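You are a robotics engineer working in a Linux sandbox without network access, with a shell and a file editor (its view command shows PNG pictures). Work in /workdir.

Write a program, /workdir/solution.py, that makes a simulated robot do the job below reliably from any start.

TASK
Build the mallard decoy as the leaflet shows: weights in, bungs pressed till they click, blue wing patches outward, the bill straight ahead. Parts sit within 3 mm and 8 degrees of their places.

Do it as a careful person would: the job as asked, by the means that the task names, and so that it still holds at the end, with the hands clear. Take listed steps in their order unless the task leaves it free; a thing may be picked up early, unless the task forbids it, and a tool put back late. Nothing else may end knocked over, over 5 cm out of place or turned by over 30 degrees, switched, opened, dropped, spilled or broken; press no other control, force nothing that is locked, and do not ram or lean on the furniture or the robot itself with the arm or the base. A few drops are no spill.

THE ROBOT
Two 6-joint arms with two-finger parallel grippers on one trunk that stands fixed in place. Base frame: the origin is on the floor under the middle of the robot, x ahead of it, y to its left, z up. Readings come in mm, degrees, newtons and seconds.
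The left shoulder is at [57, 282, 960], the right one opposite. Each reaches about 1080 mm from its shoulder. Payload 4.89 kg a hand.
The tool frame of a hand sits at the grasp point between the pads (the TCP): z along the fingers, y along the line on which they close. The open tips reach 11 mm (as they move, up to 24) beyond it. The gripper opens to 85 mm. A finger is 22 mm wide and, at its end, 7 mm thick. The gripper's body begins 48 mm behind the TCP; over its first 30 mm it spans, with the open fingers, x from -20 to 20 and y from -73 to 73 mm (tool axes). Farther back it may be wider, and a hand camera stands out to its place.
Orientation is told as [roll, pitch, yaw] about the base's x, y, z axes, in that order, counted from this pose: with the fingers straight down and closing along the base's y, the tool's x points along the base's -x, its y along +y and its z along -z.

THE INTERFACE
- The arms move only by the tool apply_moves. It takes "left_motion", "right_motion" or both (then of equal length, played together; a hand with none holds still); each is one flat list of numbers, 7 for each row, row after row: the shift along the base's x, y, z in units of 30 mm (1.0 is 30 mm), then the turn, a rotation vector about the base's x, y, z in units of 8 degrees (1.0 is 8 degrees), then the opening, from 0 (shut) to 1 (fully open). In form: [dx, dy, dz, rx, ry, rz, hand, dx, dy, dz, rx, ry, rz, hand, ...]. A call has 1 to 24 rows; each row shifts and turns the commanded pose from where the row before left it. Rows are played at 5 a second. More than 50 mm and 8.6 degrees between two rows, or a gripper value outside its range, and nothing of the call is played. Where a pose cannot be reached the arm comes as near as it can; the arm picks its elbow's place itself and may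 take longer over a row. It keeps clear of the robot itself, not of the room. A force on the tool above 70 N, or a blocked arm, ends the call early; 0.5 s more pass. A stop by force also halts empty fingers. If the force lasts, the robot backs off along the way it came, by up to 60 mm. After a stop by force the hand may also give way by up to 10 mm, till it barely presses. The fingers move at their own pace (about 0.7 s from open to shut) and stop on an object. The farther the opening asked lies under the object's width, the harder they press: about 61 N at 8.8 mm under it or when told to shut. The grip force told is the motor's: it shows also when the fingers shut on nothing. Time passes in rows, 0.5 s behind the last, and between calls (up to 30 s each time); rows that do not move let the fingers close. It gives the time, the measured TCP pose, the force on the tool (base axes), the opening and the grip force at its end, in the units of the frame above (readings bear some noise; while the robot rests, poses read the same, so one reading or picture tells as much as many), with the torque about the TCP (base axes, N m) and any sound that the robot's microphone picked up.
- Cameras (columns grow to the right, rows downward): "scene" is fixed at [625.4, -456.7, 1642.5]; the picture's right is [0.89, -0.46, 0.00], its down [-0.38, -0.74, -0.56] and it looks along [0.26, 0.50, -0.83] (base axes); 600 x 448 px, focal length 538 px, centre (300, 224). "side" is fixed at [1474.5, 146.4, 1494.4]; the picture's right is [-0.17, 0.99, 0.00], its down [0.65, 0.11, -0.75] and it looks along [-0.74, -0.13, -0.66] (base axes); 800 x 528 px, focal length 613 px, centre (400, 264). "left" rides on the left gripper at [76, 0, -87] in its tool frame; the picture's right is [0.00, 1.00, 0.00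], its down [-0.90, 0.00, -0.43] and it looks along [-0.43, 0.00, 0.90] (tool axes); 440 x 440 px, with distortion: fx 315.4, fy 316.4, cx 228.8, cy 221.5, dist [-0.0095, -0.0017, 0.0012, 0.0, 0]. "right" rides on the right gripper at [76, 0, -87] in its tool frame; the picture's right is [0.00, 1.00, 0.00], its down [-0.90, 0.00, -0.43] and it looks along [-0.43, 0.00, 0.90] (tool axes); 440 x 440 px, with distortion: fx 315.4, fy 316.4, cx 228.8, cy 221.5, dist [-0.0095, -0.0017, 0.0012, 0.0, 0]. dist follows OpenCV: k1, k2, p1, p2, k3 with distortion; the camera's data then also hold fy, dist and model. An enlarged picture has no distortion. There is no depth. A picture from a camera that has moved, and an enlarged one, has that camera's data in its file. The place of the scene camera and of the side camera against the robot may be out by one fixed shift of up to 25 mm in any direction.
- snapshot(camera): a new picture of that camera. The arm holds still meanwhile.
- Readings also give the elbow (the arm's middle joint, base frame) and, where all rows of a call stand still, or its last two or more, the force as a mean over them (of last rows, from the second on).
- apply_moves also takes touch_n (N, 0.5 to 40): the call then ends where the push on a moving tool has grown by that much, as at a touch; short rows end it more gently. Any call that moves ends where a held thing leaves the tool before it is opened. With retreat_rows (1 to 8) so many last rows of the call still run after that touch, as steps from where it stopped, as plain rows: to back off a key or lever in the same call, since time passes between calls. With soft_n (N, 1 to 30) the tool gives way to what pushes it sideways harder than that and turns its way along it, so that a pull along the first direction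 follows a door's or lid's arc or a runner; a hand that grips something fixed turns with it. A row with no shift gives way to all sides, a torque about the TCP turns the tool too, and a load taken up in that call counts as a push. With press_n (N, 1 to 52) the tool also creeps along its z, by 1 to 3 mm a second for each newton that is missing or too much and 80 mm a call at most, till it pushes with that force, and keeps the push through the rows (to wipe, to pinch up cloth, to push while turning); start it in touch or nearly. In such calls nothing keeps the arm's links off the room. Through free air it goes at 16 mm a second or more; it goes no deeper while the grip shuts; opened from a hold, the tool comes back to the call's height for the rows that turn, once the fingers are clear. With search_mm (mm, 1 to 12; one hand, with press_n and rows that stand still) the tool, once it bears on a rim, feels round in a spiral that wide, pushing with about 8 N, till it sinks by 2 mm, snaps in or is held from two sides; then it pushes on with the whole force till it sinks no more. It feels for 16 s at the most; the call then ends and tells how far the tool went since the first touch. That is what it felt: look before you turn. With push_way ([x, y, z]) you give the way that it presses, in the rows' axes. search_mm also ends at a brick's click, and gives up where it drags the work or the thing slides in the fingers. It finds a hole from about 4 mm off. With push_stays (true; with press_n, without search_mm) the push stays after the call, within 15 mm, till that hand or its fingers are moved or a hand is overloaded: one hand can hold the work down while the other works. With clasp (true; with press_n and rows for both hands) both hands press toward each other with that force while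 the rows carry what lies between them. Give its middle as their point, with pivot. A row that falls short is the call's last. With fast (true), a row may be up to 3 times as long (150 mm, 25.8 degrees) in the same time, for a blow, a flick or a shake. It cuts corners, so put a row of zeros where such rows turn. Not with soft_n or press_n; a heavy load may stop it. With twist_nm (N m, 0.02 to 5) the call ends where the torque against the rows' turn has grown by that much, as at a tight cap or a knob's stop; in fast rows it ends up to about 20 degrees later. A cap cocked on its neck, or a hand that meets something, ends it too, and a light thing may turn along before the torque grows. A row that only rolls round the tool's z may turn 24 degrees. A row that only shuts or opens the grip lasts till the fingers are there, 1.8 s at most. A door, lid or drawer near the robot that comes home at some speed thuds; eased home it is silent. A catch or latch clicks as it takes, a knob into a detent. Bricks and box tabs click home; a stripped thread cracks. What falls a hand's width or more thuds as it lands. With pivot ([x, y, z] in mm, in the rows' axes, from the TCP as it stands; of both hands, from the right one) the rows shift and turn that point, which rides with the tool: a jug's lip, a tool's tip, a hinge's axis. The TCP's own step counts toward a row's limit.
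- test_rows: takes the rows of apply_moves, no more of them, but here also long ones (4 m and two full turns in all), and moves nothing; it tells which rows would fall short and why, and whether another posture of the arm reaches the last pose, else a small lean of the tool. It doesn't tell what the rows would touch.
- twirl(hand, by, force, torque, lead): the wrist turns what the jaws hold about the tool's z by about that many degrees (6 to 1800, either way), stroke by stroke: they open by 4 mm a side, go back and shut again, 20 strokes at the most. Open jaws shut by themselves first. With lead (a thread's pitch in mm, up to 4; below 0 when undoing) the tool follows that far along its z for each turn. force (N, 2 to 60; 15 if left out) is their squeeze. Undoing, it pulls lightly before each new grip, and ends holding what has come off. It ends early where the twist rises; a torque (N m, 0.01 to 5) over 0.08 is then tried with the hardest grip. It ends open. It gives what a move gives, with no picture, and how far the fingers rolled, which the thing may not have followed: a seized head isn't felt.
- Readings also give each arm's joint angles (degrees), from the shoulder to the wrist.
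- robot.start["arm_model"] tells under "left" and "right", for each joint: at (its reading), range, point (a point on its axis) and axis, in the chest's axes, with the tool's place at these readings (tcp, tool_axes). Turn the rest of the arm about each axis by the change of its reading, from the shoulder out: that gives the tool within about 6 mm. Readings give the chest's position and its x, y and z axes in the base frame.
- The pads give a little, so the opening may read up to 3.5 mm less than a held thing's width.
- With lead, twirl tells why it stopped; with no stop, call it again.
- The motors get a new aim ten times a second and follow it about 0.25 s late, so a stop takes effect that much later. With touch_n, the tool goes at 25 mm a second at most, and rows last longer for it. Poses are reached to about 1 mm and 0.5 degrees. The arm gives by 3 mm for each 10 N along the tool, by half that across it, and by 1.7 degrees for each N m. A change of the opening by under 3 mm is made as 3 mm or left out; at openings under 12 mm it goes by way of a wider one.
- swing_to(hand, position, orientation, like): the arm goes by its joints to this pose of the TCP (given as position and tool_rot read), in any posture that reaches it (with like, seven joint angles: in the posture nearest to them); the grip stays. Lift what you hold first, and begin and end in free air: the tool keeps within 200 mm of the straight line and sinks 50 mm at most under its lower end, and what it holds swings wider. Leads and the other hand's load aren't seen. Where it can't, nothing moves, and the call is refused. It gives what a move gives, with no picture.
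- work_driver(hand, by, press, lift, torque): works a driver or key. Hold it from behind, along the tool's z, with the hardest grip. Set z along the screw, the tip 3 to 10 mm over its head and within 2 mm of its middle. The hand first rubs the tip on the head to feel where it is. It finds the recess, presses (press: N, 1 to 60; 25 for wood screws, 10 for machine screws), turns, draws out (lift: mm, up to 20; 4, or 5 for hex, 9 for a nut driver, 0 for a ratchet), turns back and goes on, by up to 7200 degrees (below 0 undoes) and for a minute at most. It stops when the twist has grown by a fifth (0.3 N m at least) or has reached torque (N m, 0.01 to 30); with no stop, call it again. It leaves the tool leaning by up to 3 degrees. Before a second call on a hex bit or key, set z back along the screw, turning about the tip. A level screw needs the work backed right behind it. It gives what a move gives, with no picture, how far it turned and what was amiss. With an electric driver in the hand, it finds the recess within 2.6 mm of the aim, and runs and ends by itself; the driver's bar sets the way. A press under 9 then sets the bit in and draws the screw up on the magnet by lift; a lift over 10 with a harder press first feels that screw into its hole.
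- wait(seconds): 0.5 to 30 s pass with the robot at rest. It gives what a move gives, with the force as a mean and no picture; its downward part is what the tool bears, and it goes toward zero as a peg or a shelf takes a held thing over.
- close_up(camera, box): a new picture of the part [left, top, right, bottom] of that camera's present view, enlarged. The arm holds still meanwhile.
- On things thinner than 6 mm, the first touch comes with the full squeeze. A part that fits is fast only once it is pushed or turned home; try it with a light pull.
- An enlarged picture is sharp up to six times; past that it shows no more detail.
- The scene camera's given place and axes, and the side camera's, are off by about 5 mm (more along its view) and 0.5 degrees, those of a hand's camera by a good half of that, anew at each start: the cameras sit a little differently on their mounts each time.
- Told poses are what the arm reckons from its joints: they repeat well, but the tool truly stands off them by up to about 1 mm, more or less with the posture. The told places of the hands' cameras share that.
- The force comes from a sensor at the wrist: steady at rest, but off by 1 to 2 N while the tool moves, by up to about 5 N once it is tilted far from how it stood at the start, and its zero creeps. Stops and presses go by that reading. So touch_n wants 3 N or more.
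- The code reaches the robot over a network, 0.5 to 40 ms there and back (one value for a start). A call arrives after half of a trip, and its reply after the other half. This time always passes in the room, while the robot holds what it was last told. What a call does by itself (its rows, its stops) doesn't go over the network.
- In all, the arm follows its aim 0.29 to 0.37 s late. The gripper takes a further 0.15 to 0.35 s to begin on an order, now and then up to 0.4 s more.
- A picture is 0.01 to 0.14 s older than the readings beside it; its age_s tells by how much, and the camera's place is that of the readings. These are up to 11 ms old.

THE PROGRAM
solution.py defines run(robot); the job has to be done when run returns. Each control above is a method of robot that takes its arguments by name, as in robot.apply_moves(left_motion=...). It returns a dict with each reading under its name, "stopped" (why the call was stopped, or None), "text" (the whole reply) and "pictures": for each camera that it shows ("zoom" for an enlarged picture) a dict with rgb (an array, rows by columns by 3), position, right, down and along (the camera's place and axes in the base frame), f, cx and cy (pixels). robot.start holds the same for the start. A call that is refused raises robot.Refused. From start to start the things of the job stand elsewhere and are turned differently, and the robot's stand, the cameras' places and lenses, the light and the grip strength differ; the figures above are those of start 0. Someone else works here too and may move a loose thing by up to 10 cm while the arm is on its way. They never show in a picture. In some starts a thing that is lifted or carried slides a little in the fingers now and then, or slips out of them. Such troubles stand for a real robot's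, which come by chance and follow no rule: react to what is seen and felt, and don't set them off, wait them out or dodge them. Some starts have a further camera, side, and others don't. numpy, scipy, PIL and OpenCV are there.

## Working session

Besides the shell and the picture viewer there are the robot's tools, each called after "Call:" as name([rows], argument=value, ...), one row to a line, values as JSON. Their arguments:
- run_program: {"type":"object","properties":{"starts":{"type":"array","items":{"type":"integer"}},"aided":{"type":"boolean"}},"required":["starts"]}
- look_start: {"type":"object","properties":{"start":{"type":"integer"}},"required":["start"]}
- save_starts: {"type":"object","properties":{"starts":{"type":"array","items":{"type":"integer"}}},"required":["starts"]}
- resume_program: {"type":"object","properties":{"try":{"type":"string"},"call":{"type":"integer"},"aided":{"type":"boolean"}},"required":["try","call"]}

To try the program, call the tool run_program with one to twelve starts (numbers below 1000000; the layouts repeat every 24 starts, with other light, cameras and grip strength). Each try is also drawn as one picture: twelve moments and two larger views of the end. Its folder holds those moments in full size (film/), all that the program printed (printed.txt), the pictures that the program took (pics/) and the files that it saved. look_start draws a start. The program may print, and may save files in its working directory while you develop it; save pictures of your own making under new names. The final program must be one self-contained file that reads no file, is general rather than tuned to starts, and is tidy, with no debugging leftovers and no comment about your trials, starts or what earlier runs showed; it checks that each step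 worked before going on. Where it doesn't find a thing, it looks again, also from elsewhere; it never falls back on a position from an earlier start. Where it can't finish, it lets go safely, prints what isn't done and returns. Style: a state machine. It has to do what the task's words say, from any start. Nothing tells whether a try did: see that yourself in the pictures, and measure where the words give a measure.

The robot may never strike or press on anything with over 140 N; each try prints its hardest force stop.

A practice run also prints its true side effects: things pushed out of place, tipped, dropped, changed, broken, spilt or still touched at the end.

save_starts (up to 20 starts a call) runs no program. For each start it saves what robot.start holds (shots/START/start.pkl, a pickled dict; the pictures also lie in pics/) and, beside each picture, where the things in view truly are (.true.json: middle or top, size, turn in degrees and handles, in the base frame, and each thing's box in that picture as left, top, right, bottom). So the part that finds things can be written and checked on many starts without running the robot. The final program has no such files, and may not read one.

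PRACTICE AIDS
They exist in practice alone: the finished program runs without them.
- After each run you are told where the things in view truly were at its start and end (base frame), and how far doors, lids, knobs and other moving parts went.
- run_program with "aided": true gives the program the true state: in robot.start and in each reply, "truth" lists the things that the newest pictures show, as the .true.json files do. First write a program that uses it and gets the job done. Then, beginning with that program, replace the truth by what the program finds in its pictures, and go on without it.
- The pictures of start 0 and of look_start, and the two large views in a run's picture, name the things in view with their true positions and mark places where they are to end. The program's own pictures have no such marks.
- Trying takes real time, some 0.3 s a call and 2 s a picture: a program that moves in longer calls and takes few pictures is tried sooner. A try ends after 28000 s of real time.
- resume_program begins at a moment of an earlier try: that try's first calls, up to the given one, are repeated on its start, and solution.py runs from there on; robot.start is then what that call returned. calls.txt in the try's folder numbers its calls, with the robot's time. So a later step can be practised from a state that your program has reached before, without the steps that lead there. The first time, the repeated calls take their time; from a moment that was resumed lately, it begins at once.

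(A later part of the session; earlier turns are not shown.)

```bash
cd /workdir && cat src/03_vision.py
```

```text
# ---------------------------------------------------------------------------------- measuring

NOMINAL_MOUNT = pose([[0, -0.9027, -0.4303], [1, 0, 0], [0, -0.4303, 0.9027]], (76.5, 0, -87))
DRAWS = np.random.default_rng(0).normal(size=(4000, 6)) * np.linspace(0, 1.3, 4000)[:, None] ** 0.3


class View:
    """An undistorted picture from a hand's camera, and what of the robot is in its way."""

    def __init__(self, picture, camera, in_the_way=()):
        self.image = cv2.GaussianBlur(picture["rgb"].astype(np.float32), (0, 0), 0.5)
        self.focal = picture["f"]
        self.centre = np.array([picture["cx"], picture["cy"]]) - 0.5
        self.camera, self.eye, self.in_the_way = camera, camera[:3, 3], list(in_the_way)

    def pixels(self, points):
        local = (points - self.eye) @ self.camera[:3, :3]
        return local[..., :2] / np.maximum(local[..., 2:], 1) * self.focal + self.centre

    def frames(self, points, border=3):
        pixels = self.pixels(points)
        return np.all((pixels > border) & (pixels < np.array(self.image.shape[1::-1]) - 1 - border), -1)

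    def at_height(self, pixels, height):
        """The points at this height that the pixels show."""
        rays = vectors(*np.moveaxis((pixels - self.centre) / self.focal, -1, 0), 1) @ self.camera[:3, :3].T
        return self.eye + rays * ((height - self.eye[2]) / np.minimum(rays[..., 2], -0.05))[..., None]

    def shows(self, points, others=(), border=3):
        """Which points lie in the picture and are hidden neither by the robot nor by the others."""
        shown = self.frames(points, border)
        for shape, where in self.in_the_way + list(others):
            back = inv(where)
            eye, local = moved(back, self.eye), moved(back, points)
            near = shown & (norm(np.cross(shape.middle - eye, unit(local - eye)), axis=1) < shape.radius + 2)
            if near.any():
                shown[near] = ~shape.hides(eye, local[near], slack=-0.8)
        return shown

    def read(self, image, points):
        """An image's values at the points, which come as rows by columns."""
        pixels = self.pixels(points).astype(np.float32)
        return cv2.remap(image, pixels[..., 0], pixels[..., 1], cv2.INTER_LINEAR,
                         borderMode=cv2.BORDER_REPLICATE)


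class Scan:
    """The edges that a view shows across the outline expected of a shape."""

    def __init__(self, view, shape, where, pivot, reach, others):
        self.pixel = norm(moved(where, shape.middle) - view.eye) / view.focal
        points, directions = shape.edges(moved(inv(where), view.eye), self.pixel)
        points, directions = moved(where, points), directions @ where[:3, :3].T
        shown = view.shows(points, others)
        self.points, rays = points[shown], unit(points[shown] - view.eye)
        across = unit(np.cross(rays, directions[shown]))
        lever = np.radians(np.cross(self.points - pivot[:3, 3], across))
        self.rates = np.c_[across @ pivot[:3, :3], lever @ pivot[:3, :3]]
        self.step = self.pixel / 2
        self.half = int(reach / self.step) + 6
        if not shown.any():
            return
        offsets = np.arange(-self.half - 2, self.half + 3)[:, None] * self.step
        lines = self.points[:, None] + across[:, None] * offsets
        along = np.cross(across, rays)[:, None] * self.pixel
        colours = sum(view.read(view.image, lines + k * along) for k in (-1.3, 0, 1.3)) / 3
        self.slope = norm(colours[:, 4:] - colours[:, :-4], axis=2)
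        peaks = (self.slope >= np.roll(self.slope, 1, 1)) & (self.slope > np.roll(self.slope, -1, 1))
        peaks[:, [0, -1]] = False
        self.strength = np.maximum(self.slope - 0.7 * cv2.blur(self.slope, (13, 1)), 0) * peaks

    def votes(self, steps, blur):
        """How much of the outline would lie on edges after each of the small steps."""
        width = max(blur / self.step, 1)
        spread = cv2.GaussianBlur(np.minimum(self.strength / 10, 1) ** 2, (int(width * 5) | 1, 1), width)
        spread = np.minimum(spread * width * 2.5, 1)
        spread -= 0.5 * spread.mean(1, keepdims=True)
        spread[:, [0, -1]] = 0
        columns = np.clip(np.rint(self.rates @ steps.T / self.step) + self.half, 0, 2 * self.half)
        return np.take_along_axis(spread, columns.astype(int), 1).sum(0)

    def nearest(self, blur):
        """For each point the offset to its likeliest edge, and the trust in that edge."""
        offsets = np.arange(-self.half, self.half + 1) * self.step
        liking = np.sqrt(self.strength) * np.exp(-0.5 * (offsets / max(blur, self.pixel)) ** 2)
        rows, best = np.arange(len(liking)), np.clip(liking.argmax(1), 1, 2 * self.half - 1)
        before, at, after = (self.slope[rows, best + k] for k in (-1, 0, 1))
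        fraction = np.clip(0.5 * (before - after) / np.minimum(before - 2 * at + after, -1e-6), -1, 1)
        return offsets[best] + fraction * self.step, np.minimum(self.strength[rows, best] / 10, 1) ** 2


@dataclass
class Fit:
    """A measured pose, the share of the visible outline that lies on edges, and its length."""
    pose: np.ndarray
    support: float = 0.0
    count: int = 0


def fit_outline(sights, guess, doubt, pivot=None, others=()):
    """Fits a pose to (view, shape) pairs.

    The doubt tells how far the guess may be off along and about the axes of the pivot; those of the
    base, placed in the guess's origin, if there is none.
    """
    pivot = shift(*guess[:3, 3]) if pivot is None else pivot
    doubt = np.asarray(doubt, float) + 1e-3
    span = max(doubt[:3].max(), np.radians(doubt[3:].max()) * min(sights[0][1].radius, 80) * 0.7)
    change = np.zeros(6)

    def placed():
        return pivot @ twist(change) @ inv(pivot) @ guess

    def scans(reach):
        about = pivot @ shift(*change[:3])
        made = [Scan(view, shape, placed(), about, reach, others) for view, shape in sights]
        return [scan for scan in made if len(scan.points)]

    share = 1.0
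    while share * span > 0.5:
        steps, found = DRAWS * doubt * share, scans(3 * share * span)
        if not found:
            return Fit(guess)
        votes = sum(scan.votes(steps, max(share * span / 5, 0.25)) for scan in found)
        votes /= sum(len(scan.points) for scan in found)
        change += steps[np.argmax(votes - 0.006 * np.sum(((change + steps) / doubt) ** 2, 1))]
        share *= 0.45
    for blur in (0.8, 0.5, 0.35):
        found = scans(2.5 * blur)
        if not found:
            return Fit(guess)
        rates = np.concatenate([scan.rates for scan in found])
        offsets, trust = np.concatenate([scan.nearest(blur) for scan in found], 1)
        pixel = np.concatenate([np.full(len(scan.points), scan.pixel) for scan in found])
        noise, step = np.maximum(0.35 * blur, 0.4 * pixel), np.zeros(6)
        for _ in range(6):
            weights = trust / (1 + ((offsets - rates @ step) / noise) ** 2) ** 2 / (2.5 * noise) ** 2
            step = np.linalg.solve(rates.T @ (rates * weights[:, None]) + np.diag(doubt ** -2),
                                   rates.T @ (weights * offsets) - change / doubt ** 2)
        change += step
    on_edge = (trust > 0.15) & (np.abs(offsets - rates @ step) < np.maximum(0.3, 0.8 * pixel))
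    return Fit(placed(), on_edge.mean(), len(on_edge))
```

```bash
cd /workdir && cat src/04_finder.py src/05_arm.py
```

```text
# ---------------------------------------------------------------------------------- finding
# A tone is the logarithm of red over green, of blue over green and of brightness, less the table's.

TONE_AXES = np.float32([[1, 0, 1 / 3], [-1, -1, 1 / 3], [0, 1, 1 / 3]])
TONES = {  # the mean and the spread where the surface faces up, then where it faces aside
    WHITE: [((-0.15, 0.17, 0.46), (0.035, 0.035, 0.18)), ((-0.13, 0.15, 0.15), (0.045, 0.05, 0.35))],
    BLACK: [((-0.17, 0.22, -0.77), (0.045, 0.05, 0.22)), ((-0.12, 0.17, -1.0), (0.08, 0.09, 0.25))],
    GREY: [((-0.16, 0.24, -0.15), (0.05, 0.06, 0.2)), ((-0.08, 0.14, -0.68), (0.07, 0.09, 0.24))],
    RED: [((0.23, 0.09, -0.36), (0.07, 0.045, 0.18)), ((0.27, 0.05, -0.61), (0.09, 0.08, 0.2))],
    GREEN: [((-0.6, 0.02, -0.47), (0.15, 0.08, 0.22)), ((-0.5, -0.06, -0.72), (0.2, 0.09, 0.24))],
    YELLOW: [((-0.02, -0.53, 0.07), (0.04, 0.17, 0.14)), ((0, -0.47, -0.15), (0.05, 0.17, 0.25))],
    BLUE: [((-0.32, 0.82, -0.28), (0.14, 0.24, 0.18)), ((-0.32, 0.82, -0.45), (0.15, 0.25, 0.25))],
    BROWN: [((-0.05, 0.06, -0.06), (0.025, 0.025, 0.14)), ((-0.035, 0.05, -0.35), (0.035, 0.04, 0.22))],
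    DARK_BROWN: [((-0.055, 0.11, -0.2), (0.028, 0.03, 0.14)), ((-0.05, 0.1, -0.5), (0.06, 0.07, 0.35))],
    PALE_WOOD: [((-0.015, -0.055, 0.28), (0.028, 0.03, 0.13)), ((0.02, -0.08, -0.2), (0.035, 0.04, 0.25))],
    OAK: [((0.077, -0.1, -0.02), (0.025, 0.035, 0.12)), ((0.11, -0.135, -0.7), (0.05, 0.07, 0.22))]}
BARE_TABLE, SHADOW = ((0, 0, 0), (0.013, 0.013, 0.06)), ((0.003, 0.003, -0.25), (0.022, 0.025, 0.3))
WORKSPACE = np.array([(605, -640), (1230, 640)])
CHANCE = np.random.default_rng(1)


class Sight:
    """The tones of a view, and how well the table and the known things account for them."""

    def __init__(self, view, table, known=()):
        self.view, size = view, view.image.shape[1::-1]
        coarse = np.stack(np.meshgrid(*(np.arange(1.5, length, 4) for length in size)), -1)
        ground = view.at_height(coarse, table)
        inside = np.all((ground[..., :2] > WORKSPACE[0]) & (ground[..., :2] < WORKSPACE[1]), -1)
        shown = view.shows(ground.reshape(-1, 3), border=0).reshape(inside.shape)
        usable = cv2.erode(shown.astype(np.uint8), disc(1)) & inside
        self.usable = cv2.resize(usable, size, interpolation=cv2.INTER_NEAREST) > 0
        self.usable[[0, -1]] = self.usable[:, [0, -1]] = False
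        self.depth = np.full(self.usable.shape, 9999, np.float32)
        marks = [self.cover(thing) for thing in known]
        tone = np.log(view.image + 12) @ TONE_AXES
        small = cv2.resize(tone, usable.shape[::-1], interpolation=cv2.INTER_AREA)
        bare = (self.usable & (self.depth > 9000))[2::4, 2::4]
        base = np.median(small[bare] if bare.any() else small[0], 0) + 0 * small
        for blur, spread in ((20, (0.03, 0.03, 0.4)), (12, (0.02, 0.02, 0.22)), (7, (0.018, 0.018, 0.14))):
            weight = np.float32(bare * np.exp(-0.5 * np.sum(((small - base) / spread) ** 2, -1)))
            base += (cv2.GaussianBlur((small - base) * weight[..., None], (0, 0), blur)
                     / (cv2.GaussianBlur(weight, (0, 0), blur)[..., None] + 0.03))
        self.tone = tone - cv2.resize(base, size)
        self.explained = np.maximum(np.maximum(self.likelihood(*BARE_TABLE), self.likelihood(*SHADOW) - 1.5), -1)
        for masks in marks:
            self.explain(masks)

    def likelihood(self, mean, spread):
        off = (self.tone - np.float32(mean)) / np.float32(spread)
        return np.square(off) @ np.float32([-0.5] * 3) - np.float32(np.log(15.75 * np.prod(spread)))

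    def cover(self, thing):
        """Notes what a thing hides; returns where each of its colours may show."""
        view, shape, points = self.view, thing.kind.shape, thing.points()
        facing = np.sum((shape.normals @ thing.pose[:3, :3].T) * (view.eye - points), 1) > 0
        shown = facing & view.frames(points, 0)
        columns, rows = np.rint(view.pixels(points[shown])).astype(int).T
        gap = int(0.7 * shape.spacing * view.focal / norm(thing.middle() - view.eye)) + 1
        depth = np.full_like(self.depth, 9999)
        np.minimum.at(depth, (rows, columns), np.float32((points[shown] - view.eye) @ view.camera[:3, 2]))
        self.depth = np.minimum(self.depth, cv2.erode(depth, disc(gap)))
        masks = {}
        for colour in np.unique(shape.colours[shown]):
            mask, own = np.zeros(depth.shape, np.uint8), shape.colours[shown] == colour
            mask[rows[own], columns[own]] = 1
            masks[colour] = cv2.dilate(mask, disc(gap + 2)) > 0
        return masks

    def explain(self, masks):
        for colour, mask in masks.items():
            for tone in TONES[colour]:
                self.explained[mask] = np.maximum(self.explained, self.likelihood(*tone) + 0.5)[mask]

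    def gains(self, colours):
        """For each colour, lit and shaded: how much better it would account for each pixel."""
        return np.array([np.clip((self.likelihood(*tone) - self.explained) / 2.5, -1, 1) * self.usable
                         for colour in colours for tone in TONES[colour]])


@lru_cache(maxsize=None)
def tumbles(kind):
    """Orientations that a fallen part may have, the likelier the lower it lies; some are upright."""
    points = kind.shape.points[::5] - kind.shape.points.mean(0)
    rotations = Rotation.random(20000, 1).as_matrix()
    odds = np.exp(np.min(np.float32(rotations[:, 2]) @ np.float32(points.T), 1) / kind.shape.radius * 8).astype(float)
    return np.r_[rotations[CHANCE.choice(len(odds), 3000, p=odds / odds.sum())], spins(720)[:, :3, :3]]


class Search:
    """Looks for the pose in which a kind of thing accounts best for the tones of some sights."""

    def __init__(self, kind, sights, heights, table):
        self.kind, self.sights, self.heights, self.table = kind, sights, heights, table
        shape = kind.shape
        picks = CHANCE.permutation(len(shape.points))[:1500]
        picks = picks[~shape.encloses(shape.points[picks] + 0.3 * shape.normals[picks], -0.2)][:900]
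        self.points, self.normals = np.float32(shape.points[picks]), np.float32(shape.normals[picks])
        colours, self.colours = np.unique(shape.colours[picks], return_inverse=True)
        self.gains = [sight.gains(colours) for sight in sights]

    def scores(self, poses, count):
        """For each pose: the area that it accounts for, and the area that it would cover."""
        points, normals = self.points[:count], self.normals[:count]
        layers = 2 * self.colours[:count] + (np.float32(poses[:, 2, :3]) @ normals.T < 0.6)
        scores, areas = np.zeros((2, len(poses)))
        middles = poses[:, :3, :3] @ self.kind.shape.middle + poses[:, :3, 3]
        for sight, gains in zip(self.sights, self.gains):
            view, (height, width) = sight.view, sight.depth.shape
            near = view.frames(middles, -self.kind.shape.radius * view.focal / norm(middles[0] - view.eye))
            local = np.float32(inv(view.camera) @ poses[near])
            x, y, z = (local[:, axis, :3] @ points.T + local[:, axis, 3:] for axis in range(3))
            z = np.maximum(z, 50)
            facing = -np.einsum("nji,nj->ni", local[:, :3, :3], local[:, :3, 3]) @ normals.T - np.sum(points * normals, 1)
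            columns = np.clip(x / z * view.focal + np.float32(view.centre[0] + 0.5), 0, width - 1).astype(np.int32)
            rows = np.clip(y / z * view.focal + np.float32(view.centre[1] + 0.5), 0, height - 1).astype(np.int32)
            pixels = rows * width + columns
            area = np.maximum(facing, 0) / (z * z * z) * sight.usable.take(pixels)
            gain = gains.take(layers[near] * (height * width) + pixels) * (z < sight.depth.take(pixels) + 6)
            scores[near] += np.sum(area * gain, 1)
            areas[near] += area.sum(1)
        scale = self.kind.shape.spacing ** 2 * len(self.kind.shape.points) / len(points) * 1e5
        return scores * scale, areas * scale

    def seeds(self, rotations, count):
        """Poses that put a point of the thing on a pixel of that point's colour."""
        poses = []
        for layer in range(self.colours.max() + 1):
            own = self.points[self.colours == layer]
            odds = [cv2.blur(np.maximum(gains[2 * layer], gains[2 * layer + 1]), (3, 3)) for gains in self.gains]
            odds = np.maximum(odds, 0).astype(float) ** 3 + 1e-9
            draws = CHANCE.choice(odds.size, count // (self.colours.max() + 1), p=odds.ravel() / odds.sum())
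            sights, rows, columns = np.unravel_index(draws, odds.shape)
            for index, sight in enumerate(self.sights):
                pixels = np.c_[columns, rows][sights == index]
                turned = CHANCE.choice(rotations, len(pixels))
                anchors = np.einsum("nij,nj->ni", turned, CHANCE.choice(own, len(pixels)))
                rise = anchors[:, 2] - np.min(turned[:, 2] @ self.points.T, 1)
                spots = sight.view.at_height(pixels, self.table + rise)
                raised = sight.view.at_height(pixels, self.table + DECK + rise)
                on_deck = (self.heights[cells(raised)] > self.table + DECK - 5) & (CHANCE.random(len(pixels)) < 0.8)
                made = np.tile(np.eye(4), (len(pixels), 1, 1))
                made[:, :3, :3], made[:, :3, 3] = turned, np.where(on_deck[:, None], raised, spots) - anchors
                poses.append(made)
        return np.concatenate(poses)

    def rested(self, poses):
        """The poses, lowered where they hover and raised where they cut the table."""
        points = moved(poses, self.points[:300])
        gap = np.min(points[..., 2] - self.heights[cells(points)], 1)
        poses[:, 2, 3] -= np.minimum(np.maximum(gap - 1, 0), points[..., 2].min(1) - self.table - 0.2)
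        return poses

    def climb(self, poses, freedom, size):
        """Improves the poses by ever smaller random steps, and returns the best."""
        shape = self.kind.shape
        for count in np.geomspace(120, 900, 13).astype(int):
            tries = max(25, 250 // len(poses))
            steps = CHANCE.choice(DRAWS, (len(poses), tries)) * freedom * size * np.repeat([shape.radius / 5, 18], 3)
            steps[:, 0] = 0
            spin = Rotation.from_rotvec(steps[..., 3:].reshape(-1, 3), degrees=True).as_matrix()
            brood = np.repeat(poses, tries, 0)
            middles = brood[:, :3, :3] @ shape.middle + brood[:, :3, 3]
            brood[:, :3, :3] = spin @ brood[:, :3, :3]
            brood[:, :3, 3] = middles + steps[..., :3].reshape(-1, 3) - brood[:, :3, :3] @ shape.middle
            brood = self.rested(brood) if freedom[3] else brood
            scores = self.scores(brood, count)[0].reshape(-1, tries)
            order = np.argsort(-scores.max(1))[:max(2, int(len(poses) * 0.75))]
            poses, size = brood[order * tries + scores[order].argmax(1)], size * 0.76
        return self.rated(poses[0])

    def rated(self, where):
        (score,), (area,) = self.scores(where[None], 900)
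        return Find(Thing(self.kind, where), score, score / (area + 0.15 * self.kind.shape.radius ** 2))

    def anywhere(self, freedom):
        fallen = bool(freedom[3])
        poses = self.seeds(tumbles(self.kind) if fallen else spins(360)[:, :3, :3], 6000 if fallen else 2500)
        if not fallen:
            poses[:, 2, 3] = self.table
        return self.climb(poses[np.argsort(-self.scores(poses, 120)[0])[:50 if fallen else 20]], freedom, 1.0)


@dataclass
class Find:
    thing: Thing
    score: float
    quality: float


STANDING, ANY_HEIGHT, FALLEN = (1, 1, 0, 0, 0, 1), (1, 1, 1, 0, 0, 1), (1, 1, 1, 1, 1, 1)


# ---------------------------------------------------------------------------------- the arms

SHOULDER = np.array([60.0, 420.0, 960.0])
SIDESTEP, UPPER_ARM, FOREARM, WRIST, HAND = 134.0, 425.0, 392.0, 100.0, 242.0
STRETCH, LINK_RADIUS = 809.0, 50
JOINT_RANGE = np.array([(-165, -85, 5, -55, 15, -170), (165, 105, 155, 262, 165, 170)])
FULLY_OPEN = 85.0
UP, DOWN = np.array([0.0, 0.0, 1.0]), [0, 0, -1]


class Arm:
    """One arm: its kinematics, its last readings and its camera."""

    def __init__(self, robot, name):
        self.robot, self.name, self.side = robot, name, 1 if name == "left" else -1
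        self.shoulder = SHOULDER * (1, self.side, 1)
        self.lens = robot.start["pictures"][name]
        self.told_mount = self.mount = NOMINAL_MOUNT
        self.parking = shift(450, 450 * self.side, 1080) @ FINGERS_DOWN
        self.load = None    # the part in the fingers, posed in the tool frame
        self.clicks = 0
        self.unloaded = 0.0    # the upward force that was read before the last touch
        self.read(robot.start)
        self.order = min(self.opening, FULLY_OPEN)

    def read(self, reply):
        self.reply = reply  # dev
        self.stopped = reply["stopped"]
        self.clicks += any(line.startswith("heard") and ("snap" in line or "click" in line)
                           for line in reply["text"].splitlines())
        self.pose = shift(*reply[f"{self.name}_position"]) @ turn(*reply[f"{self.name}_tool_rot"]) @ FINGERS_DOWN
        self.opening = reply[f"{self.name}_grip_width"]
        self.force = np.array(reply[f"{self.name}_ft_force"])

    def wrist(self, tools):
        """For tool poses: the wrist's middle, the shoulder's swing and the wrist's two cross axes."""
        middle = tools[..., :3, 3] - HAND * tools[..., :3, 2]
        x, y, _ = np.moveaxis(middle - self.shoulder, -1, 0)
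        swing = np.arctan2(y, x) + self.side * np.arcsin(SIDESTEP / np.maximum(np.hypot(x, y), SIDESTEP))
        aside = vectors(-np.sin(swing), np.cos(swing), 0)
        return middle, swing, aside, unit(np.cross(tools[..., :3, 2], aside))

    def joints(self, tools):
        """The six joint angles for tool poses, and how far the two long links have to stretch."""
        x, y, z, _ = np.moveaxis(tools[..., :3, :], -1, 0)
        middle, swing, aside, link = self.wrist(tools)
        ahead, end = np.cross(aside, UP), middle - WRIST * link - self.shoulder
        out, high = np.sum(end * ahead, -1), end[..., 2]
        stretch = np.hypot(out, high)
        bend = (stretch ** 2 - UPPER_ARM ** 2 - FOREARM ** 2) / (2 * UPPER_ARM * FOREARM)
        elbow = np.arccos(np.clip(bend, -1, 1))
        lift = np.arctan2(out, high) - np.arctan2(FOREARM * np.sin(elbow), UPPER_ARM + FOREARM * np.cos(elbow))
        nod = lift + elbow + np.pi / 2 - np.arctan2(np.sum(link * ahead, -1), link[..., 2])
        lean = np.pi / 2 + self.side * np.arcsin(np.clip(np.sum(z * aside, -1), -1, 1))
        roll = -self.side * np.arctan2(np.sum(y * link, -1), -np.sum(x * link, -1))
        return np.degrees(np.stack([-self.side * swing, lift, elbow, nod, lean, roll], -1)), stretch

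    def links(self, tools):
        """Points along the middle of the wrist and the forearm."""
        middle, _, aside, link = self.wrist(tools)
        corner = middle - WRIST * link
        end = corner + self.side * SIDESTEP * aside
        back = unit(self.shoulder - end)
        return np.stack([middle, (middle + corner) / 2, corner, (corner + end) / 2, end]
                        + [end + back * length for length in (60, 120, 180)], -2)

    def tool_at(self, joints):
        swing, lift, elbow, nod, lean, roll = joints
        return (shift(*self.shoulder) @ turn(z=-self.side * swing) @ shift(y=-self.side * SIDESTEP)
                @ turn(y=lift) @ shift(z=UPPER_ARM) @ turn(y=elbow) @ shift(z=FOREARM)
                @ turn(y=-nod) @ shift(x=WRIST) @ turn(x=self.side * (lean - 90)) @ FINGERS_DOWN
                @ turn(z=-self.side * roll) @ shift(z=HAND))

    def strain(self, tools):
        """A cost that grows toward the limits of the arm and is infinite beyond them."""
        joints, stretch = self.joints(tools)
        inside = np.all((joints > JOINT_RANGE[0]) & (joints < JOINT_RANGE[1]), -1) & (stretch < STRETCH)
        cost = (np.maximum(stretch - STRETCH + 30, 0) / 22) ** 2 + (np.maximum(np.abs(joints[..., 5]) - 150, 0) / 15) ** 2
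        return np.where(inside, cost, np.inf)

    def on_raster(self, goal):
        """The arm goes by whole millimetres and half degrees; this is the nearest such goal."""
        way = np.rint(goal[:3, 3] - self.pose[:3, 3])
        spin = twist(np.r_[0, 0, 0, np.rint(2 * untwist(goal @ inv(self.pose))[3:]) / 2])
        return pose((spin @ self.pose)[:3, :3], self.pose[:3, 3] + way)

    def move(self, *poses, opening=None, rest=1, pace=40.0, **guard):
        """Moves on straight lines through the poses; tells whether it got to the end."""
        self.order = self.order if opening is None else float(np.clip(opening, 0, FULLY_OPEN))
        steps, last = [], self.pose
        for goal in map(self.on_raster, poses):
            step = np.r_[goal[:3, 3] - last[:3, 3], untwist(goal @ inv(last))[3:]]
            count = int(max(norm(step[:3]) / pace, norm(step[3:]) / 8)) + 1
            steps += [step / count / (30, 30, 30, 8, 8, 8)] * count
            last = goal
        rows = [[*step, self.order / FULLY_OPEN] for step in steps + [np.zeros(6)] * rest]
        for first in range(0, len(rows), 24):
            motion = np.ravel(rows[first:first + 24]).tolist()
            self.read(self.robot.apply_moves(**{f"{self.name}_motion": motion}, **guard))
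            if self.stopped:
                return False
        return True

    def lower(self, depth, force=6):
        """Goes gently down; tells whether it touched something."""
        self.unloaded = self.force[2]
        return not self.move(shift(z=-depth) @ self.pose, pace=3, touch_n=force, rest=0)

    def press(self, forces, depth):
        """Pushes down with one force after the other, giving way to the sides, till a click is heard
        or the tool stands still at about that depth; then eases off."""
        clicks, floor = self.clicks, self.pose[2, 3] - depth
        for force in forces:
            before = self.pose[2, 3]
            self.move(rest=6, press_n=force, push_way=DOWN, soft_n=1.5)
            note(f"press {force}: F {self.force} above floor {self.pose[2, 3] - floor:.1f} {self.stopped}")  # dev
            if self.clicks > clicks or self.stopped or before - 0.4 < self.pose[2, 3] < floor + 1:
                break
        self.ease()

    def feel_for_hole(self):
        self.move(rest=4, press_n=12, push_way=DOWN, search_mm=3)
        note(f"search: F {self.force} {self.stopped} {[l for l in self.reply['text'].splitlines() if not l.startswith(('left', 'right', 'chest', 'time'))]}")  # dev
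        self.ease()

    def ease(self):
        self.move(rest=8, press_n=float(np.clip(self.unloaded + 3, 1, 10)), push_way=DOWN, soft_n=1.5)

    def picture(self, box):
        reply = self.robot.close_up(camera=self.name, box=[int(round(edge)) for edge in box])
        picture = reply["pictures"]["zoom"]
        axes = np.transpose([picture["right"], picture["down"], picture["along"]])
        return picture, pose(Rotation.from_matrix(axes).as_matrix(), picture["position"])

    def box_around(self, points):
        """The square of the camera's picture that holds the points."""
        lens, size = self.lens, len(self.lens["rgb"])
        local = moved(inv(self.pose @ self.mount), points)
        pixels = local[:, :2] / np.maximum(local[:, 2:], 1) * lens["f"] + (lens["cx"], lens["cy"])
        low, high = np.clip(pixels.min(0), 0, size), np.clip(pixels.max(0), 0, size)
        half = np.clip((high - low).max() / 2, size / 10, size / 2)
        middle = np.clip((low + high) / 2, half, size - half)
        return [*(middle - half), *(middle + half)]

    def look(self, points=None, margin=8.0):
        """A view of the points, enlarged as far as they allow, or of all that the camera sees."""
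        size = len(self.lens["rgb"])
        box = [0, 0, size, size]
        if points is not None:
            box = self.box_around(np.concatenate([points + step for step in margin * np.r_[np.eye(3), -np.eye(3)]]))
        picture, told = self.picture(box)
        self.pose = mean_pose([self.pose, told @ inv(self.told_mount)])
        return View(picture, self.pose @ self.mount, [(hand_shape(round(self.opening)), self.pose)])

    def carried(self):
        return Thing(self.load.kind, self.pose @ self.load.pose)

    def points(self):
        """The hand and its load, in the tool frame."""
        hand = hand_points(max(self.opening, self.order))
        return np.r_[hand, self.load.points()] if self.load else hand

    def calibrate(self):
        """Finds how the camera truly sits on the gripper, from the finger pads in its pictures."""
        pictures, mounts = [], []
        for opening, sides in ((10, [0]), (42, [-1, 1]), (FULLY_OPEN, [-1, 1])):
            self.move(opening=opening, rest=3)
            for side in sides:
                middle = np.array([0, side * (self.opening / 2 + 3), finger_tip(self.opening) - 14])
                picture, told = self.picture(self.box_around(moved(self.pose, middle + 28 * np.r_[np.eye(3), -np.eye(3)])))
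                pictures.append((picture, pads_shape(self.opening)))
                mounts.append(inv(self.pose) @ told)
        self.told_mount = mean_pose(mounts)
        sights = [(View(picture, self.told_mount), pads) for picture, pads in pictures]
        fit = fit_outline(sights, np.eye(4), (2.5, 2.5, 2.5, 0.15, 0.15, 0.15), self.told_mount)
        self.mount = inv(fit.pose) @ self.told_mount
        return fit.support > 0.6
```

```bash
cd /workdir && cat src/06_planner.py
```

```text
# ---------------------------------------------------------------------------------- planning

MAP_CORNER, MAP_SIZE = np.array([450.0, -800.0]), (900, 1600)    # in cells of 1 mm
PICK_SWEEP, RELEASE_SWEEP = 10, 6    # the fingers open so much wider than the part
APPROACH = 50.0                      # the last stretch down is straight
REGRIP_COST = 7.0


def cells(points):
    index = np.clip(np.rint(points[..., :2] - MAP_CORNER), 0, np.array(MAP_SIZE) - 1).astype(int)
    return index[..., 0], index[..., 1]


def disc(radius):
    return cv2.getStructuringElement(cv2.MORPH_ELLIPSE, (2 * radius + 1,) * 2)


class Relief:
    """How high things stand over each spot of the table, widened by more and more."""

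    def __init__(self, ground, things):
        heights = ground.copy()
        for thing in things:
            points = thing.points()
            np.maximum.at(heights, cells(points), points[:, 2].astype(np.float32))
        self.tight = cv2.morphologyEx(cv2.dilate(heights, disc(2)), cv2.MORPH_CLOSE, disc(2))
        self.roomy = cv2.dilate(heights, disc(7))
        self.broad = cv2.dilate(self.roomy, np.ones((2 * LINK_RADIUS - 19,) * 2, np.uint8))

    def crowding(self, tools, points):
        """A cost for hands that stand close to something; infinite for those that touch it."""
        behind = points[:, 2].max() - points[:, 2]
        costs = [np.zeros(0)]
        for first in range(0, len(tools), 100):
            spread = moved(tools[first:first + 100], points)
            at, heights = cells(spread), spread[..., 2] - 1.2
            room = (heights - self.tight[at] - 0.01 * behind).min(1)
            spare = (heights - self.roomy[at] - 0.07 * behind).min(1)
            costs.append(np.where(room > 0, np.clip(-spare / 3, 0, 3), np.inf))
        return np.concatenate(costs)

    def strikes(self, links):
        return np.any(links[..., 2] - LINK_RADIUS < self.broad[cells(links)], -1)


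@dataclass
class Grips:
    """Ways to hold a part: tool poses in its frame, the widths between the pads, and costs."""
    tools: np.ndarray
    widths: np.ndarray
    costs: np.ndarray

    def __getitem__(self, which):
        return Grips(self.tools[which], self.widths[which], self.costs[which])


def pad_points(opening):
    x, z = pad_outline(opening).T
    return np.concatenate([vectors(x, side * (opening / 2 + depth), z) for side in (1, -1) for depth in (0, 6.7)])


def bite(kind, tools):
    """Where pads that close at these tool poses meet a part: the middle between them, the width,
    and the angle by which their push is off the part's faces."""
    near = norm(kind.shape.points - kind.pinch, axis=1) < 45
    x, y, z = np.moveaxis(moved(inv(tools), kind.shape.points[near]), -1, 0)
    normals = kind.shape.normals[near] @ tools[:, :3, :3]
    beyond = z - finger_tip(kind.width)
    in_reach = (np.abs(x) < 13) & (beyond < 1.5)
    on_pad = np.hypot(np.maximum(np.abs(x) - 6, 0), np.maximum(beyond + 5, 0)) < 3.8
    contacts, faces, spoilt = [], [], False
    for side in (1, -1):
        outmost = np.where(on_pad, side * y, -99).max(1, keepdims=True)
        touching = on_pad & (side * y > outmost - 0.3)
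        spoilt |= np.any(in_reach & (side * y > outmost + 2), 1) | (touching.sum(1) == 0)
        contacts.append(np.stack([(v * touching).sum(1) for v in (x, y, z)], -1)
                        / np.maximum(touching.sum(1, keepdims=True), 1))
        faces.append(side * unit((normals * touching[..., None]).sum(1)))
    line = contacts[0] - contacts[1]
    square = np.min([np.sum(unit(line) * face, -1) for face in faces + [(0, 1, 0)]], 0)
    slant = np.where(spoilt, 90, np.degrees(np.arccos(np.clip(square, -1, 1))))
    return (contacts[0] + contacts[1])[:, 1] / 2, line[:, 1], slant


@lru_cache(maxsize=None)
def grips(kind):
    """The ways to hold an upright part."""
    swivels = [0] if kind.is_round else [back + aside for back in (0, 180) for aside in (-24, -12, 0, 12, 24)]
    rolls = (-5, 0, 5) if kind.is_round else (-30, -22, -15, -10, -5, 0, 5, 10, 15, 22, 30)
    pads, found = pad_points(kind.width), []
    for swivel, roll in product(swivels, rolls):
        tools, costs = [], []
        for pitch, higher in product(range(-45, 46, 5), kind.shallower):
            tool = (shift(*kind.pinch) @ turn(x=roll, z=swivel + kind.skew) @ turn(y=pitch) @ FINGERS_DOWN
                    @ shift(x=np.clip(pitch / 8, -4, 4)))
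            lowest = moved(tool, pads)[:, 2].min()
            tools.append(tool @ shift(z=(kind.floor + higher - lowest) / tool[2, 2]))
            costs.append((pitch / 20) ** 2 + (roll / (2.5 if kind.is_round else 5)) ** 2 + higher / 2
                         + (min(swivel % 180, -swivel % 180) / 6) ** 2)
        middles, widths, slants = bite(kind, np.array(tools))
        found += [(tool @ shift(y=middle), width, cost + (max(slant - 8, 0) / 5) ** 2)
                  for tool, middle, width, slant, cost in zip(tools, middles, widths, slants, costs) if slant < 22]
    return Grips(*map(np.array, zip(*found)))


def spins(count):
    return np.array([turn(z=angle) for angle in np.arange(count) * 360 / count])


def likenesses(kind):
    """The turns that leave a kind of part as it was."""
    return spins(24 if kind.is_round else 1)


def stance_costs(arms, relief, parts, held, sweep):
    """What it costs to come down to a part: for each arm, each pose of the part and each grip."""
    tools = parts[:, None] @ held.tools
    costs = np.array([np.where(relief.strikes(arm.links(tools)), np.inf,
                               arm.strain(tools) + arm.strain(shift(z=APPROACH) @ tools) / 2) for arm in arms])
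    widths = np.rint(held.widths / 2) * 2
    for width in np.unique(widths):
        which = np.isfinite(costs).any(0) & (widths == width)
        costs[:, which] += relief.crowding(tools[which], hand_points(width, sweep))
    return costs


@dataclass
class Plan:
    """An arm takes a part with a grip and brings it to the goal: its seat, or a spot to regrip it."""
    arm: Arm
    part: Thing
    grip: np.ndarray
    width: float
    goal: np.ndarray
    final: bool
    cost: float


class World:
    """What is known of the table."""

    def __init__(self, table):
        self.table = table
        self.ground = np.full(MAP_SIZE, table, np.float32)    # the table and what must stay on it
        self.body = None
        self.loose = []
        self.seated = {}    # for each step that is done, its part's pose on the body

    def things(self, *without):
        """All things but the named ones; a seated part is named by its step."""
        fitted = [Thing(step.kind, self.body.pose @ where) for step, where in self.seated.items() if step not in without]
        return [thing for thing in [self.body] + self.loose if thing and thing not in without] + fitted

    def blockers(self, *without):
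        return [(thing.kind.shape, thing.pose) for thing in self.things(*without)]

    def relief(self, *without):
        return Relief(self.ground, self.things(*without))

    def ceiling(self):
        """Above this height the hand and its load travel freely."""
        return max([self.table + 75] + [thing.points()[:, 2].max() for thing in self.things()]) + 25

    def free_spots(self, part):
        """Upright poses on the clearest spots of the table that both arms reach."""
        clear = cv2.distanceTransform((self.relief(part).tight < self.table + 1).astype(np.uint8), cv2.DIST_L2, 3)
        grid = vectors(*np.meshgrid(np.arange(690, 931, 20), np.arange(-300, 301, 20)), self.table).reshape(-1, 3)
        room = clear[cells(grid)] - part.kind.shape.radius
        liking = np.minimum(room, 50) - np.abs(grid[:, 1]) / 12 - np.abs(grid[:, 0] - 740) / 12
        spots = []
        for index in np.argsort(-liking):
            if room[index] > 12 and len(spots) < 5 and all(norm(grid[index] - spot) > 70 for spot in spots):
                spots.append(grid[index])
        centred = shift(*-part.kind.shape.middle[:2])
        return np.array([shift(*spot) @ spin @ centred for spot in spots for spin in spins(12)]).reshape(-1, 4, 4)


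def plan_transfer(world, part, step, arms, held=None):
    """The cheapest way to bring a part to its seat, or None.  A part in the hand comes with its arm
    and its grip."""
    kind, relief = part.kind, world.relief(part)
    slack = shift(z=1.5 if held else 0)
    seats = slack @ world.body.pose @ step.seat(step.let_go) @ likenesses(kind)
    if held:
        spun, choice = np.eye(4)[None], held[1]
        taking = np.array([[[0.0 if arm is held[0] else np.inf]] for arm in arms])
    else:
        spun, choice = likenesses(kind), grips(kind)
        taking = stance_costs(arms, relief, part.pose @ spun, choice, PICK_SWEEP) + choice.costs
        hand = hand_points(kind.width + PICK_SWEEP)
        hand = hand[hand[:, 2] < finger_tip(kind.width) - 38]
        taking += Relief(world.ground - 10, [part]).crowding(part.pose @ choice.tools, hand)
    order = np.argsort(taking.min((0, 1)))
    taking, choice = taking[..., order], choice[order]

    def cheapest(goals, giving, final):
        total = taking.min(1)[:, None, :giving.shape[2]] + giving
        arm, goal, grip = np.unravel_index(total.argmin(), total.shape)
        spin = spun[taking[arm, :, grip].argmin()]
        return Plan(arms[arm], part, spin @ choice.tools[grip], choice.widths[grip], goals[goal] @ inv(spin),
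                    final, total.min())

    best = cheapest(seats, stance_costs(arms, relief, seats, choice, RELEASE_SWEEP) + choice.costs / 2, True)
    spots = world.free_spots(part) if best.cost > taking.min() + REGRIP_COST else []
    if len(spots):
        seating = stance_costs(arms, relief, seats, grips(kind), RELEASE_SWEEP).min(1) + 1.5 * grips(kind).costs
        good = np.unique(np.argsort(seating)[:, :12])
        again = stance_costs(arms, relief, spots, grips(kind)[good], PICK_SWEEP) + seating[:, None, good]
        giving = stance_costs(arms, relief, slack @ spots, choice[:20], PICK_SWEEP) + again.min((0, 2))[:, None]
        best = min(best, cheapest(spots, giving + REGRIP_COST, False), key=lambda plan: plan.cost)
    return best if np.isfinite(best.cost) else None


def plan_press(world, part, step, arms):
    """The arm, and the pose in the part's frame, for pressing on it with shut finger tips."""
    top = part.kind.shape.points[:, 2].max()
    pitches = np.arange(-45, 46, 5)
    tools = np.array([shift(z=top + 4.9) @ turn(y=pitch) @ FINGERS_DOWN
                      @ shift(x=6.08 * np.sign(pitch), z=4.9 - finger_tip(0)) for pitch in pitches])
    seats = world.body.pose @ step.seat(step.let_go) @ spins(24)
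    costs = stance_costs(arms, world.relief(part), seats, Grips(tools, 0 * pitches, 0 * pitches), 0) + np.abs(pitches) / 10
    arm, spin, tool = np.unravel_index(costs.argmin(), costs.shape)
    return (arms[arm], spins(24)[spin] @ tools[tool]) if np.isfinite(costs.min()) else None


def way_out(tool):
    """Two poses that take open fingers clear of a part: along their pads, then straight up."""
    near = shift(*20 * unit(UP - tool[:3, 1] * tool[2, 1])) @ tool
    return near, shift(z=APPROACH - 20) @ near


def route(world, arm, goal):
    """Poses that lead the hand and its load over everything on the table to the goal."""
    relief, ceiling, points = world.relief(), world.ceiling(), arm.points()

    def clear(tool):
        return np.isfinite(arm.strain(tool) + relief.crowding(tool[None], points)[0])

    def raised(tool):
        tool = shift(z=max(ceiling - moved(tool, points)[:, 2].min(), 0)) @ tool
        inward = shift(*5 * unit((arm.shoulder - tool[:3, 3]) * (1, 1, 0)))
        for _ in range(60):
            if clear(tool):
                break
            tool = inward @ tool
        return tool

    step = untwist(inv(arm.pose) @ goal)
    straight = [arm.pose @ twist(step * share) for share in (0.25, 0.5, 0.75)]
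    if norm(step[:3]) < 40 and norm(step[3:]) < 20 and all(map(clear, straight)):
        return [goal]
    first, last = (arm.joints(raised(tool))[0] for tool in (arm.pose, goal))
    count = int(np.abs(last - first).max() / 7) + 2
    return [raised(arm.tool_at(joints)) for joints in np.linspace(first, last, count)] + [goal]
```

```bash
cd /workdir && cat src/07_machine.py
```

```text
# ---------------------------------------------------------------------------------- the state machine

class State(Enum):
    CALIBRATE = auto()
    SURVEY = auto()
    PLAN = auto()
    FETCH = auto()
    GRASP = auto()
    CARRY = auto()
    SET_DOWN = auto()
    ALIGN = auto()
    SEAT = auto()
    CHECK = auto()
    PRESS = auto()
    INSPECT = auto()
    FINISH = auto()
    GIVE_UP = auto()
    END = auto()


MOST_VISITS = 8    # to any one state within one step
LIGHT_PUSH, FIRM_PUSH = [12], [12, 24, 32, 40, 46, 52, 52]
SQUARE_ON = pose([[0, -1, 0], [-1, 0, 0], [0, 0, -1]])    # a camera that looks straight down


class Builder:
    """Each state is the method of its name, and returns the next state."""

    def __init__(self, robot):
        self.robot = robot
        self.arms = [Arm(robot, "left"), Arm(robot, "right")]
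        self.world = World(740.0)
        self.steps = list(STEPS)    # those that are still to do
        self.job = None             # the plan that is being carried out
        self.arm = None             # the arm at work
        self.placed = None          # the part that was last left on its seat
        self.needs_click = False
        self.visits = Counter()

    def run(self, state=State.CALIBRATE):
        while state is not State.END:
            self.visits[len(self.steps), state] += 1
            if self.visits[len(self.steps), state] > MOST_VISITS:
                state = State.GIVE_UP
            note(f"== {state.name} {self.steps[0].kind.name if self.steps else ''}", self)  # dev
            state = getattr(self, state.name.lower())()

    # ------------------------------------------------------------------ moves and looks

    def travel(self, arm, goal, opening=None):
        for other in self.arms:
            if other is not arm and apart(other.pose, other.parking)[0] > 20:
                other.move(*route(self.world, other, other.parking))
        self.arm = arm
        return arm.move(*route(self.world, arm, goal), opening=opening, rest=2)

    def holds(self):
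        if self.arm.load and self.arm.opening < self.job.width - 6:
            note(f"LOST: {self.arm.opening} at {self.arm.pose[:3, 3]}")  # dev
            self.arm.load = None
        return self.arm.load is not None

    def let_go(self):
        """Opens the fingers and takes them clear; returns the part as it was left."""
        arm = self.arm
        part, arm.load = arm.carried(), None
        arm.move(opening=arm.opening + RELEASE_SWEEP, rest=2)
        arm.move(*way_out(arm.pose), pace=15, rest=2)
        return part

    def look_at_seat(self, reach):
        arm, seat = self.arm, self.world.body.pose @ self.steps[0].seat(DECK)
        around_seat = moved(seat, circle(reach, 0))
        return arm.look(np.r_[around_seat, arm.carried().points()] if arm.load else around_seat)

    def measure_load(self, view):
        """Fits the held part, also where it has slid in the fingers."""
        arm, part = self.arm, self.arm.carried()
        pivot = arm.pose @ shift(z=finger_tip(arm.opening) - 6)
        snug, slid = (fit_outline([(view, part.kind.shape)], part.pose, doubt, pivot, self.world.blockers())
                      for doubt in ((0.5, 0.4, 0.5, 1.0, 1.0, 1.5), (3, 0.5, 3, 3, 10, 4)))
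        fit = slid if slid.support > snug.support + 0.1 else snug
        note(f"load: snug {snug.support:.2f} {untwist(inv(pivot) @ snug.pose @ inv(part.pose) @ pivot)} slid {slid.support:.2f} {untwist(inv(pivot) @ slid.pose @ inv(part.pose) @ pivot)} n {fit.count}", view=view, fit=(part.kind, fit.pose, self.world.blockers()))  # dev
        arm.load.pose = inv(arm.pose) @ fit.pose

    def measure_body(self, view, doubt, *others):
        """Fits the body, with the parts that sit fast in it; tells whether it is there."""
        body, fast = self.world.body, tuple(step for step in self.world.seated if step.tight)
        others = self.world.blockers(body, *fast) + [(thing.kind.shape, thing.pose) for thing in others]
        guess = shift(*body.pose[:2, 3], self.world.table) @ turn(z=heading(body.pose))
        pivot = guess @ (self.steps[0].seat(DECK) if self.steps else shift(z=DECK))
        fit = fit_outline([(view, assembly(fast))], guess, (doubt, doubt, 0.5, 0.1, 0.1, doubt / 2), pivot, others)
        note(f"body: {fit.support:.2f} n {fit.count} {untwist(inv(pivot) @ fit.pose @ inv(guess) @ pivot)}", view=view, fit=(BODY, fit.pose, others))  # dev
        if fit.support > 0.45:
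            body.pose = fit.pose
        return fit.support > 0.45

    def measure_seated(self, view, step, guess):
        """The pose on the body of a part that should be near the guess, or None."""
        body, kind = self.world.body.pose, step.kind
        doubt = (0.7, 0.7, 1.5, 1, 1, 0) if kind.is_round else (1, 1, 1.5, 1, 1, 3)
        fit = fit_outline([(view, kind.shape)], body @ guess, doubt, None, self.world.blockers(step))
        note(f"seated: {fit.support:.2f} n {fit.count} {untwist(inv(body @ step.seat()) @ fit.pose)}", view=view, fit=(kind, fit.pose, self.world.blockers(step)))  # dev
        return inv(body) @ fit.pose if fit.support > 0.4 and fit.count > 10 else None

    def over_seat(self, height):
        """The tool pose that holds the load over its seat, its underside at this height."""
        arm, body = self.arm, self.world.body.pose
        spin = heading(inv(body) @ arm.carried().pose) if arm.load.kind.is_round else 0
        return body @ self.steps[0].seat(height) @ turn(z=spin) @ inv(arm.load.pose)

    def load_height(self):
        return (inv(self.world.body.pose) @ self.arm.carried().pose)[2, 3]

    # ------------------------------------------------------------------ states

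    def calibrate(self):
        for arm in self.arms:
            ok = arm.calibrate()
            note(f"calibrated {ok} {untwist(inv(arm.told_mount) @ arm.mount)} told {untwist(inv(NOMINAL_MOUNT) @ arm.told_mount)}")  # dev
        return State.SURVEY

    def survey(self):
        views = []
        for arm in self.arms:
            for y, spin in ((400, -8), (230, -18), (60, -30)):
                camera = shift(860, arm.side * y, 1190) @ turn(z=arm.side * spin) @ SQUARE_ON
                self.travel(arm, camera @ inv(arm.mount), None if arm.load else FULLY_OPEN)
                views.append(arm.look())
                note("survey", view=views[-1])  # dev
        aided_survey(self)  # dev
        self.arm = self.job.arm if self.job else self.arm
        return State.CARRY if self.arm.load else State.PLAN

    def plan(self):
        if not self.steps:
            return State.INSPECT
        step = self.steps[0]
        plans = [plan_transfer(self.world, part, step, self.arms) for part in self.world.loose if part.kind is step.kind]
        plans = [plan for plan in plans if plan]
        if not plans:
            return State.SURVEY
        self.job = min(plans, key=lambda plan: plan.cost)
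        note(f"plan {self.job.arm.name} final {self.job.final} cost {self.job.cost:.1f} part {untwist(self.job.part.pose)} grip {untwist(self.job.grip @ inv(FINGERS_DOWN))}")  # dev
        return State.FETCH

    def fetch(self):
        arm, part = self.job.arm, self.job.part
        self.travel(arm, way_out(part.pose @ self.job.grip)[1], self.job.width + PICK_SWEEP)
        view = arm.look(part.points(), margin=14)
        doubt = (5, 5, 1.5, 0.2, 0.2, 0 if part.kind.is_round else 5)
        fit = fit_outline([(view, part.kind.shape)], part.pose, doubt, shift(*part.middle()), self.world.blockers(part))
        note(f"fetch: {fit.support:.2f} n {fit.count} {untwist(inv(part.pose) @ fit.pose)}", view=view, fit=(part.kind, fit.pose, self.world.blockers(part)))  # dev
        if fit.support < 0.45:
            return State.SURVEY
        distance, angle = apart(part.pose, fit.pose)
        part.pose = fit.pose
        return State.PLAN if distance > 4 or angle > 4 else State.GRASP

    def grasp(self):
        arm, part = self.arm, self.job.part
        tool = part.pose @ self.job.grip
        near, hover = way_out(tool)
        if arm.move(hover, near, tool, pace=10, touch_n=6, rest=2):
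            note(f"at grasp: off {untwist(inv(tool) @ arm.pose)} force {arm.force}")  # dev
            grip = inv(part.pose) @ arm.pose
            arm.move(opening=0)
            note(f"shut: {arm.opening} of {self.job.width:.1f} force {arm.force} {untwist(inv(tool) @ arm.pose)}")  # dev
            if abs(arm.opening - self.job.width) < 3.5:
                self.world.loose.remove(part)
                arm.load = Thing(part.kind, inv(grip))
                arm.move(shift(z=APPROACH) @ arm.pose, pace=15, rest=2)
                return State.CARRY
            arm.move(opening=self.job.width + PICK_SWEEP)
        note(f"grasp failed: {arm.stopped}")  # dev
        arm.move(*way_out(arm.pose), pace=15)
        return State.PLAN

    def carry(self):
        arm, step = self.arm, self.steps[0]
        if not self.holds():
            return State.SURVEY
        self.measure_load(arm.look(arm.carried().points()))
        grip = Grips(inv(arm.load.pose)[None], np.array([arm.opening]), np.zeros(1))
        plan = plan_transfer(self.world, arm.carried(), step, self.arms, (arm, grip))
        if not plan:
            return State.GIVE_UP
        self.job = plan
        lift = step.meets - step.let_go + 35 if plan.final else 35
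        self.travel(arm, shift(z=lift) @ plan.goal @ plan.grip)
        note(f"carried: {arm.stopped} {arm.opening}")  # dev
        if not self.holds():
            return State.SURVEY
        return State.ALIGN if plan.final else State.SET_DOWN

    def set_down(self):
        arm, goal = self.arm, self.job.goal @ self.job.grip @ self.arm.load.pose
        self.measure_load(arm.look(arm.carried().points()))
        arm.move(shift(z=15) @ goal @ inv(arm.load.pose), pace=15, rest=2)
        touched = arm.lower(20, 4)
        note(f"set down: {touched} {untwist(arm.carried().pose)}")  # dev
        if not self.holds():
            return State.SURVEY
        self.world.loose.append(self.let_go())
        return State.PLAN

    def align(self):
        arm, step, held = self.arm, self.steps[0], self.arm.load.pose
        view = arm.look()
        self.measure_load(view)
        if not self.measure_body(view, 4, arm.carried()):
            return State.SURVEY
        for _ in range(3):
            distance, angle = apart(held, arm.load.pose)
            if distance > 3 or angle > 5:
                return State.CARRY
            arm.move(self.over_seat(step.meets + 7), pace=15, rest=2)
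            if not self.holds():
                return State.SURVEY
            view = self.look_at_seat(45)
            self.measure_load(view)
            if not self.measure_body(view, 1, arm.carried()):
                return State.SURVEY
            distance, angle = apart(arm.pose, self.over_seat(step.meets + 7))
            note(f"align off {distance:.2f} {angle:.2f}")  # dev
            if distance < 1.5 and angle < 2:
                return State.SEAT
        return State.CARRY

    def seat(self):
        arm, step, clicks = self.arm, self.steps[0], self.arm.clicks
        arm.move(self.over_seat(step.meets + 3), rest=2)
        note(f"over: {untwist(inv(self.world.body.pose @ step.seat(DECK)) @ arm.carried().pose)}")  # dev
        touched = arm.lower(self.load_height() - step.let_go + 2.5)
        note(f"seat: touched {touched} height {self.load_height() - DECK:.2f} want {step.let_go - DECK:.1f} F {arm.force}")  # dev
        if not self.holds():
            return State.SURVEY
        if self.load_height() > step.let_go + 1.2:
            arm.press(LIGHT_PUSH, 0)
        if self.load_height() > step.meets - 1:
            arm.feel_for_hole()
        if step.tight and self.load_height() < step.meets - 1 and arm.clicks == clicks:
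            arm.press(FIRM_PUSH[1:], np.inf if step.clicks else self.load_height() - step.let_go)
        if not self.holds():
            return State.SURVEY
        view = self.look_at_seat(45)
        self.measure_load(view)
        found = self.measure_body(view, 1, arm.carried())
        note(f"seated at {untwist(inv(self.world.body.pose @ step.seat(DECK)) @ arm.carried().pose)}")  # dev
        if not found or self.load_height() > (step.meets - 3 if step.tight else step.let_go + 2):
            arm.move(shift(z=step.meets + 20 - self.load_height()) @ arm.pose, pace=10)
            return State.CARRY if found else State.SURVEY
        self.placed = self.let_go()
        self.needs_click = step.clicks and arm.clicks == clicks
        return State.CHECK

    def check(self):
        step = self.steps[0]
        view = self.look_at_seat(70)
        left_at = inv(self.world.body.pose) @ self.placed.pose
        if not self.measure_body(view, 1.5, self.placed):
            return State.SURVEY
        where = self.measure_seated(view, step, step.seat(left_at[2, 3] if step.tight else None))
        if where is None:
            return State.SURVEY
        self.placed.pose = self.world.body.pose @ where
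        if step.is_met(where) and not self.needs_click:
            self.world.seated[self.steps.pop(0)] = where
            return State.PLAN
        if step.tight:
            return State.PRESS
        self.world.loose.append(self.placed)
        return State.PLAN

    def press(self):
        step, part = self.steps[0], self.placed
        height = (inv(self.world.body.pose) @ part.pose)[2, 3]
        self.world.loose.append(part)
        plan = plan_press(self.world, part, step, self.arms)
        if not plan:
            return State.GIVE_UP
        arm, tool = plan
        self.travel(arm, self.world.body.pose @ step.seat(height + 35) @ tool, 0)
        self.world.loose.remove(part)
        if not self.measure_body(self.look_at_seat(70), 2, part):
            return State.SURVEY
        arm.move(self.world.body.pose @ step.seat(height + 5) @ tool, pace=15, rest=2)
        arm.lower(height - step.home + 8)
        arm.press(FIRM_PUSH, np.inf)
        part.pose = self.world.body.pose @ step.seat((inv(self.world.body.pose) @ arm.pose @ inv(tool))[2, 3])
        note(f"pressed to {untwist(inv(self.world.body.pose @ step.seat(DECK)) @ arm.pose @ inv(tool))}")  # dev
        self.needs_click = False
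        arm.move(shift(z=APPROACH) @ arm.pose, opening=40, pace=15, rest=2)
        return State.CHECK

    def inspect(self):
        body = self.world.body
        arm = self.arms[0] if body.pose[1, 3] > 0 else self.arms[1]
        camera = shift(*body.pose[:2, 3], self.world.table + 400) @ turn(z=-25 * arm.side) @ SQUARE_ON
        self.travel(arm, camera @ inv(arm.mount), FULLY_OPEN)
        view = arm.look(body.points(), margin=25)
        self.measure_body(view, 2)
        for step in STEPS:
            if not step.kind.is_round:
                where = self.measure_seated(view, step, self.world.seated[step])
                note(f"{step.kind.name}: {where is not None and step.is_met(where)}")  # dev
        return State.FINISH

    def finish(self):
        for arm in self.arms:
            self.travel(arm, arm.parking)
        print("The decoy is built.")
        return State.END

    def give_up(self):
        print("Not done:", ", ".join(step.kind.name for step in self.steps))
        return State.END


def run(robot):
    Builder(robot).run()
```

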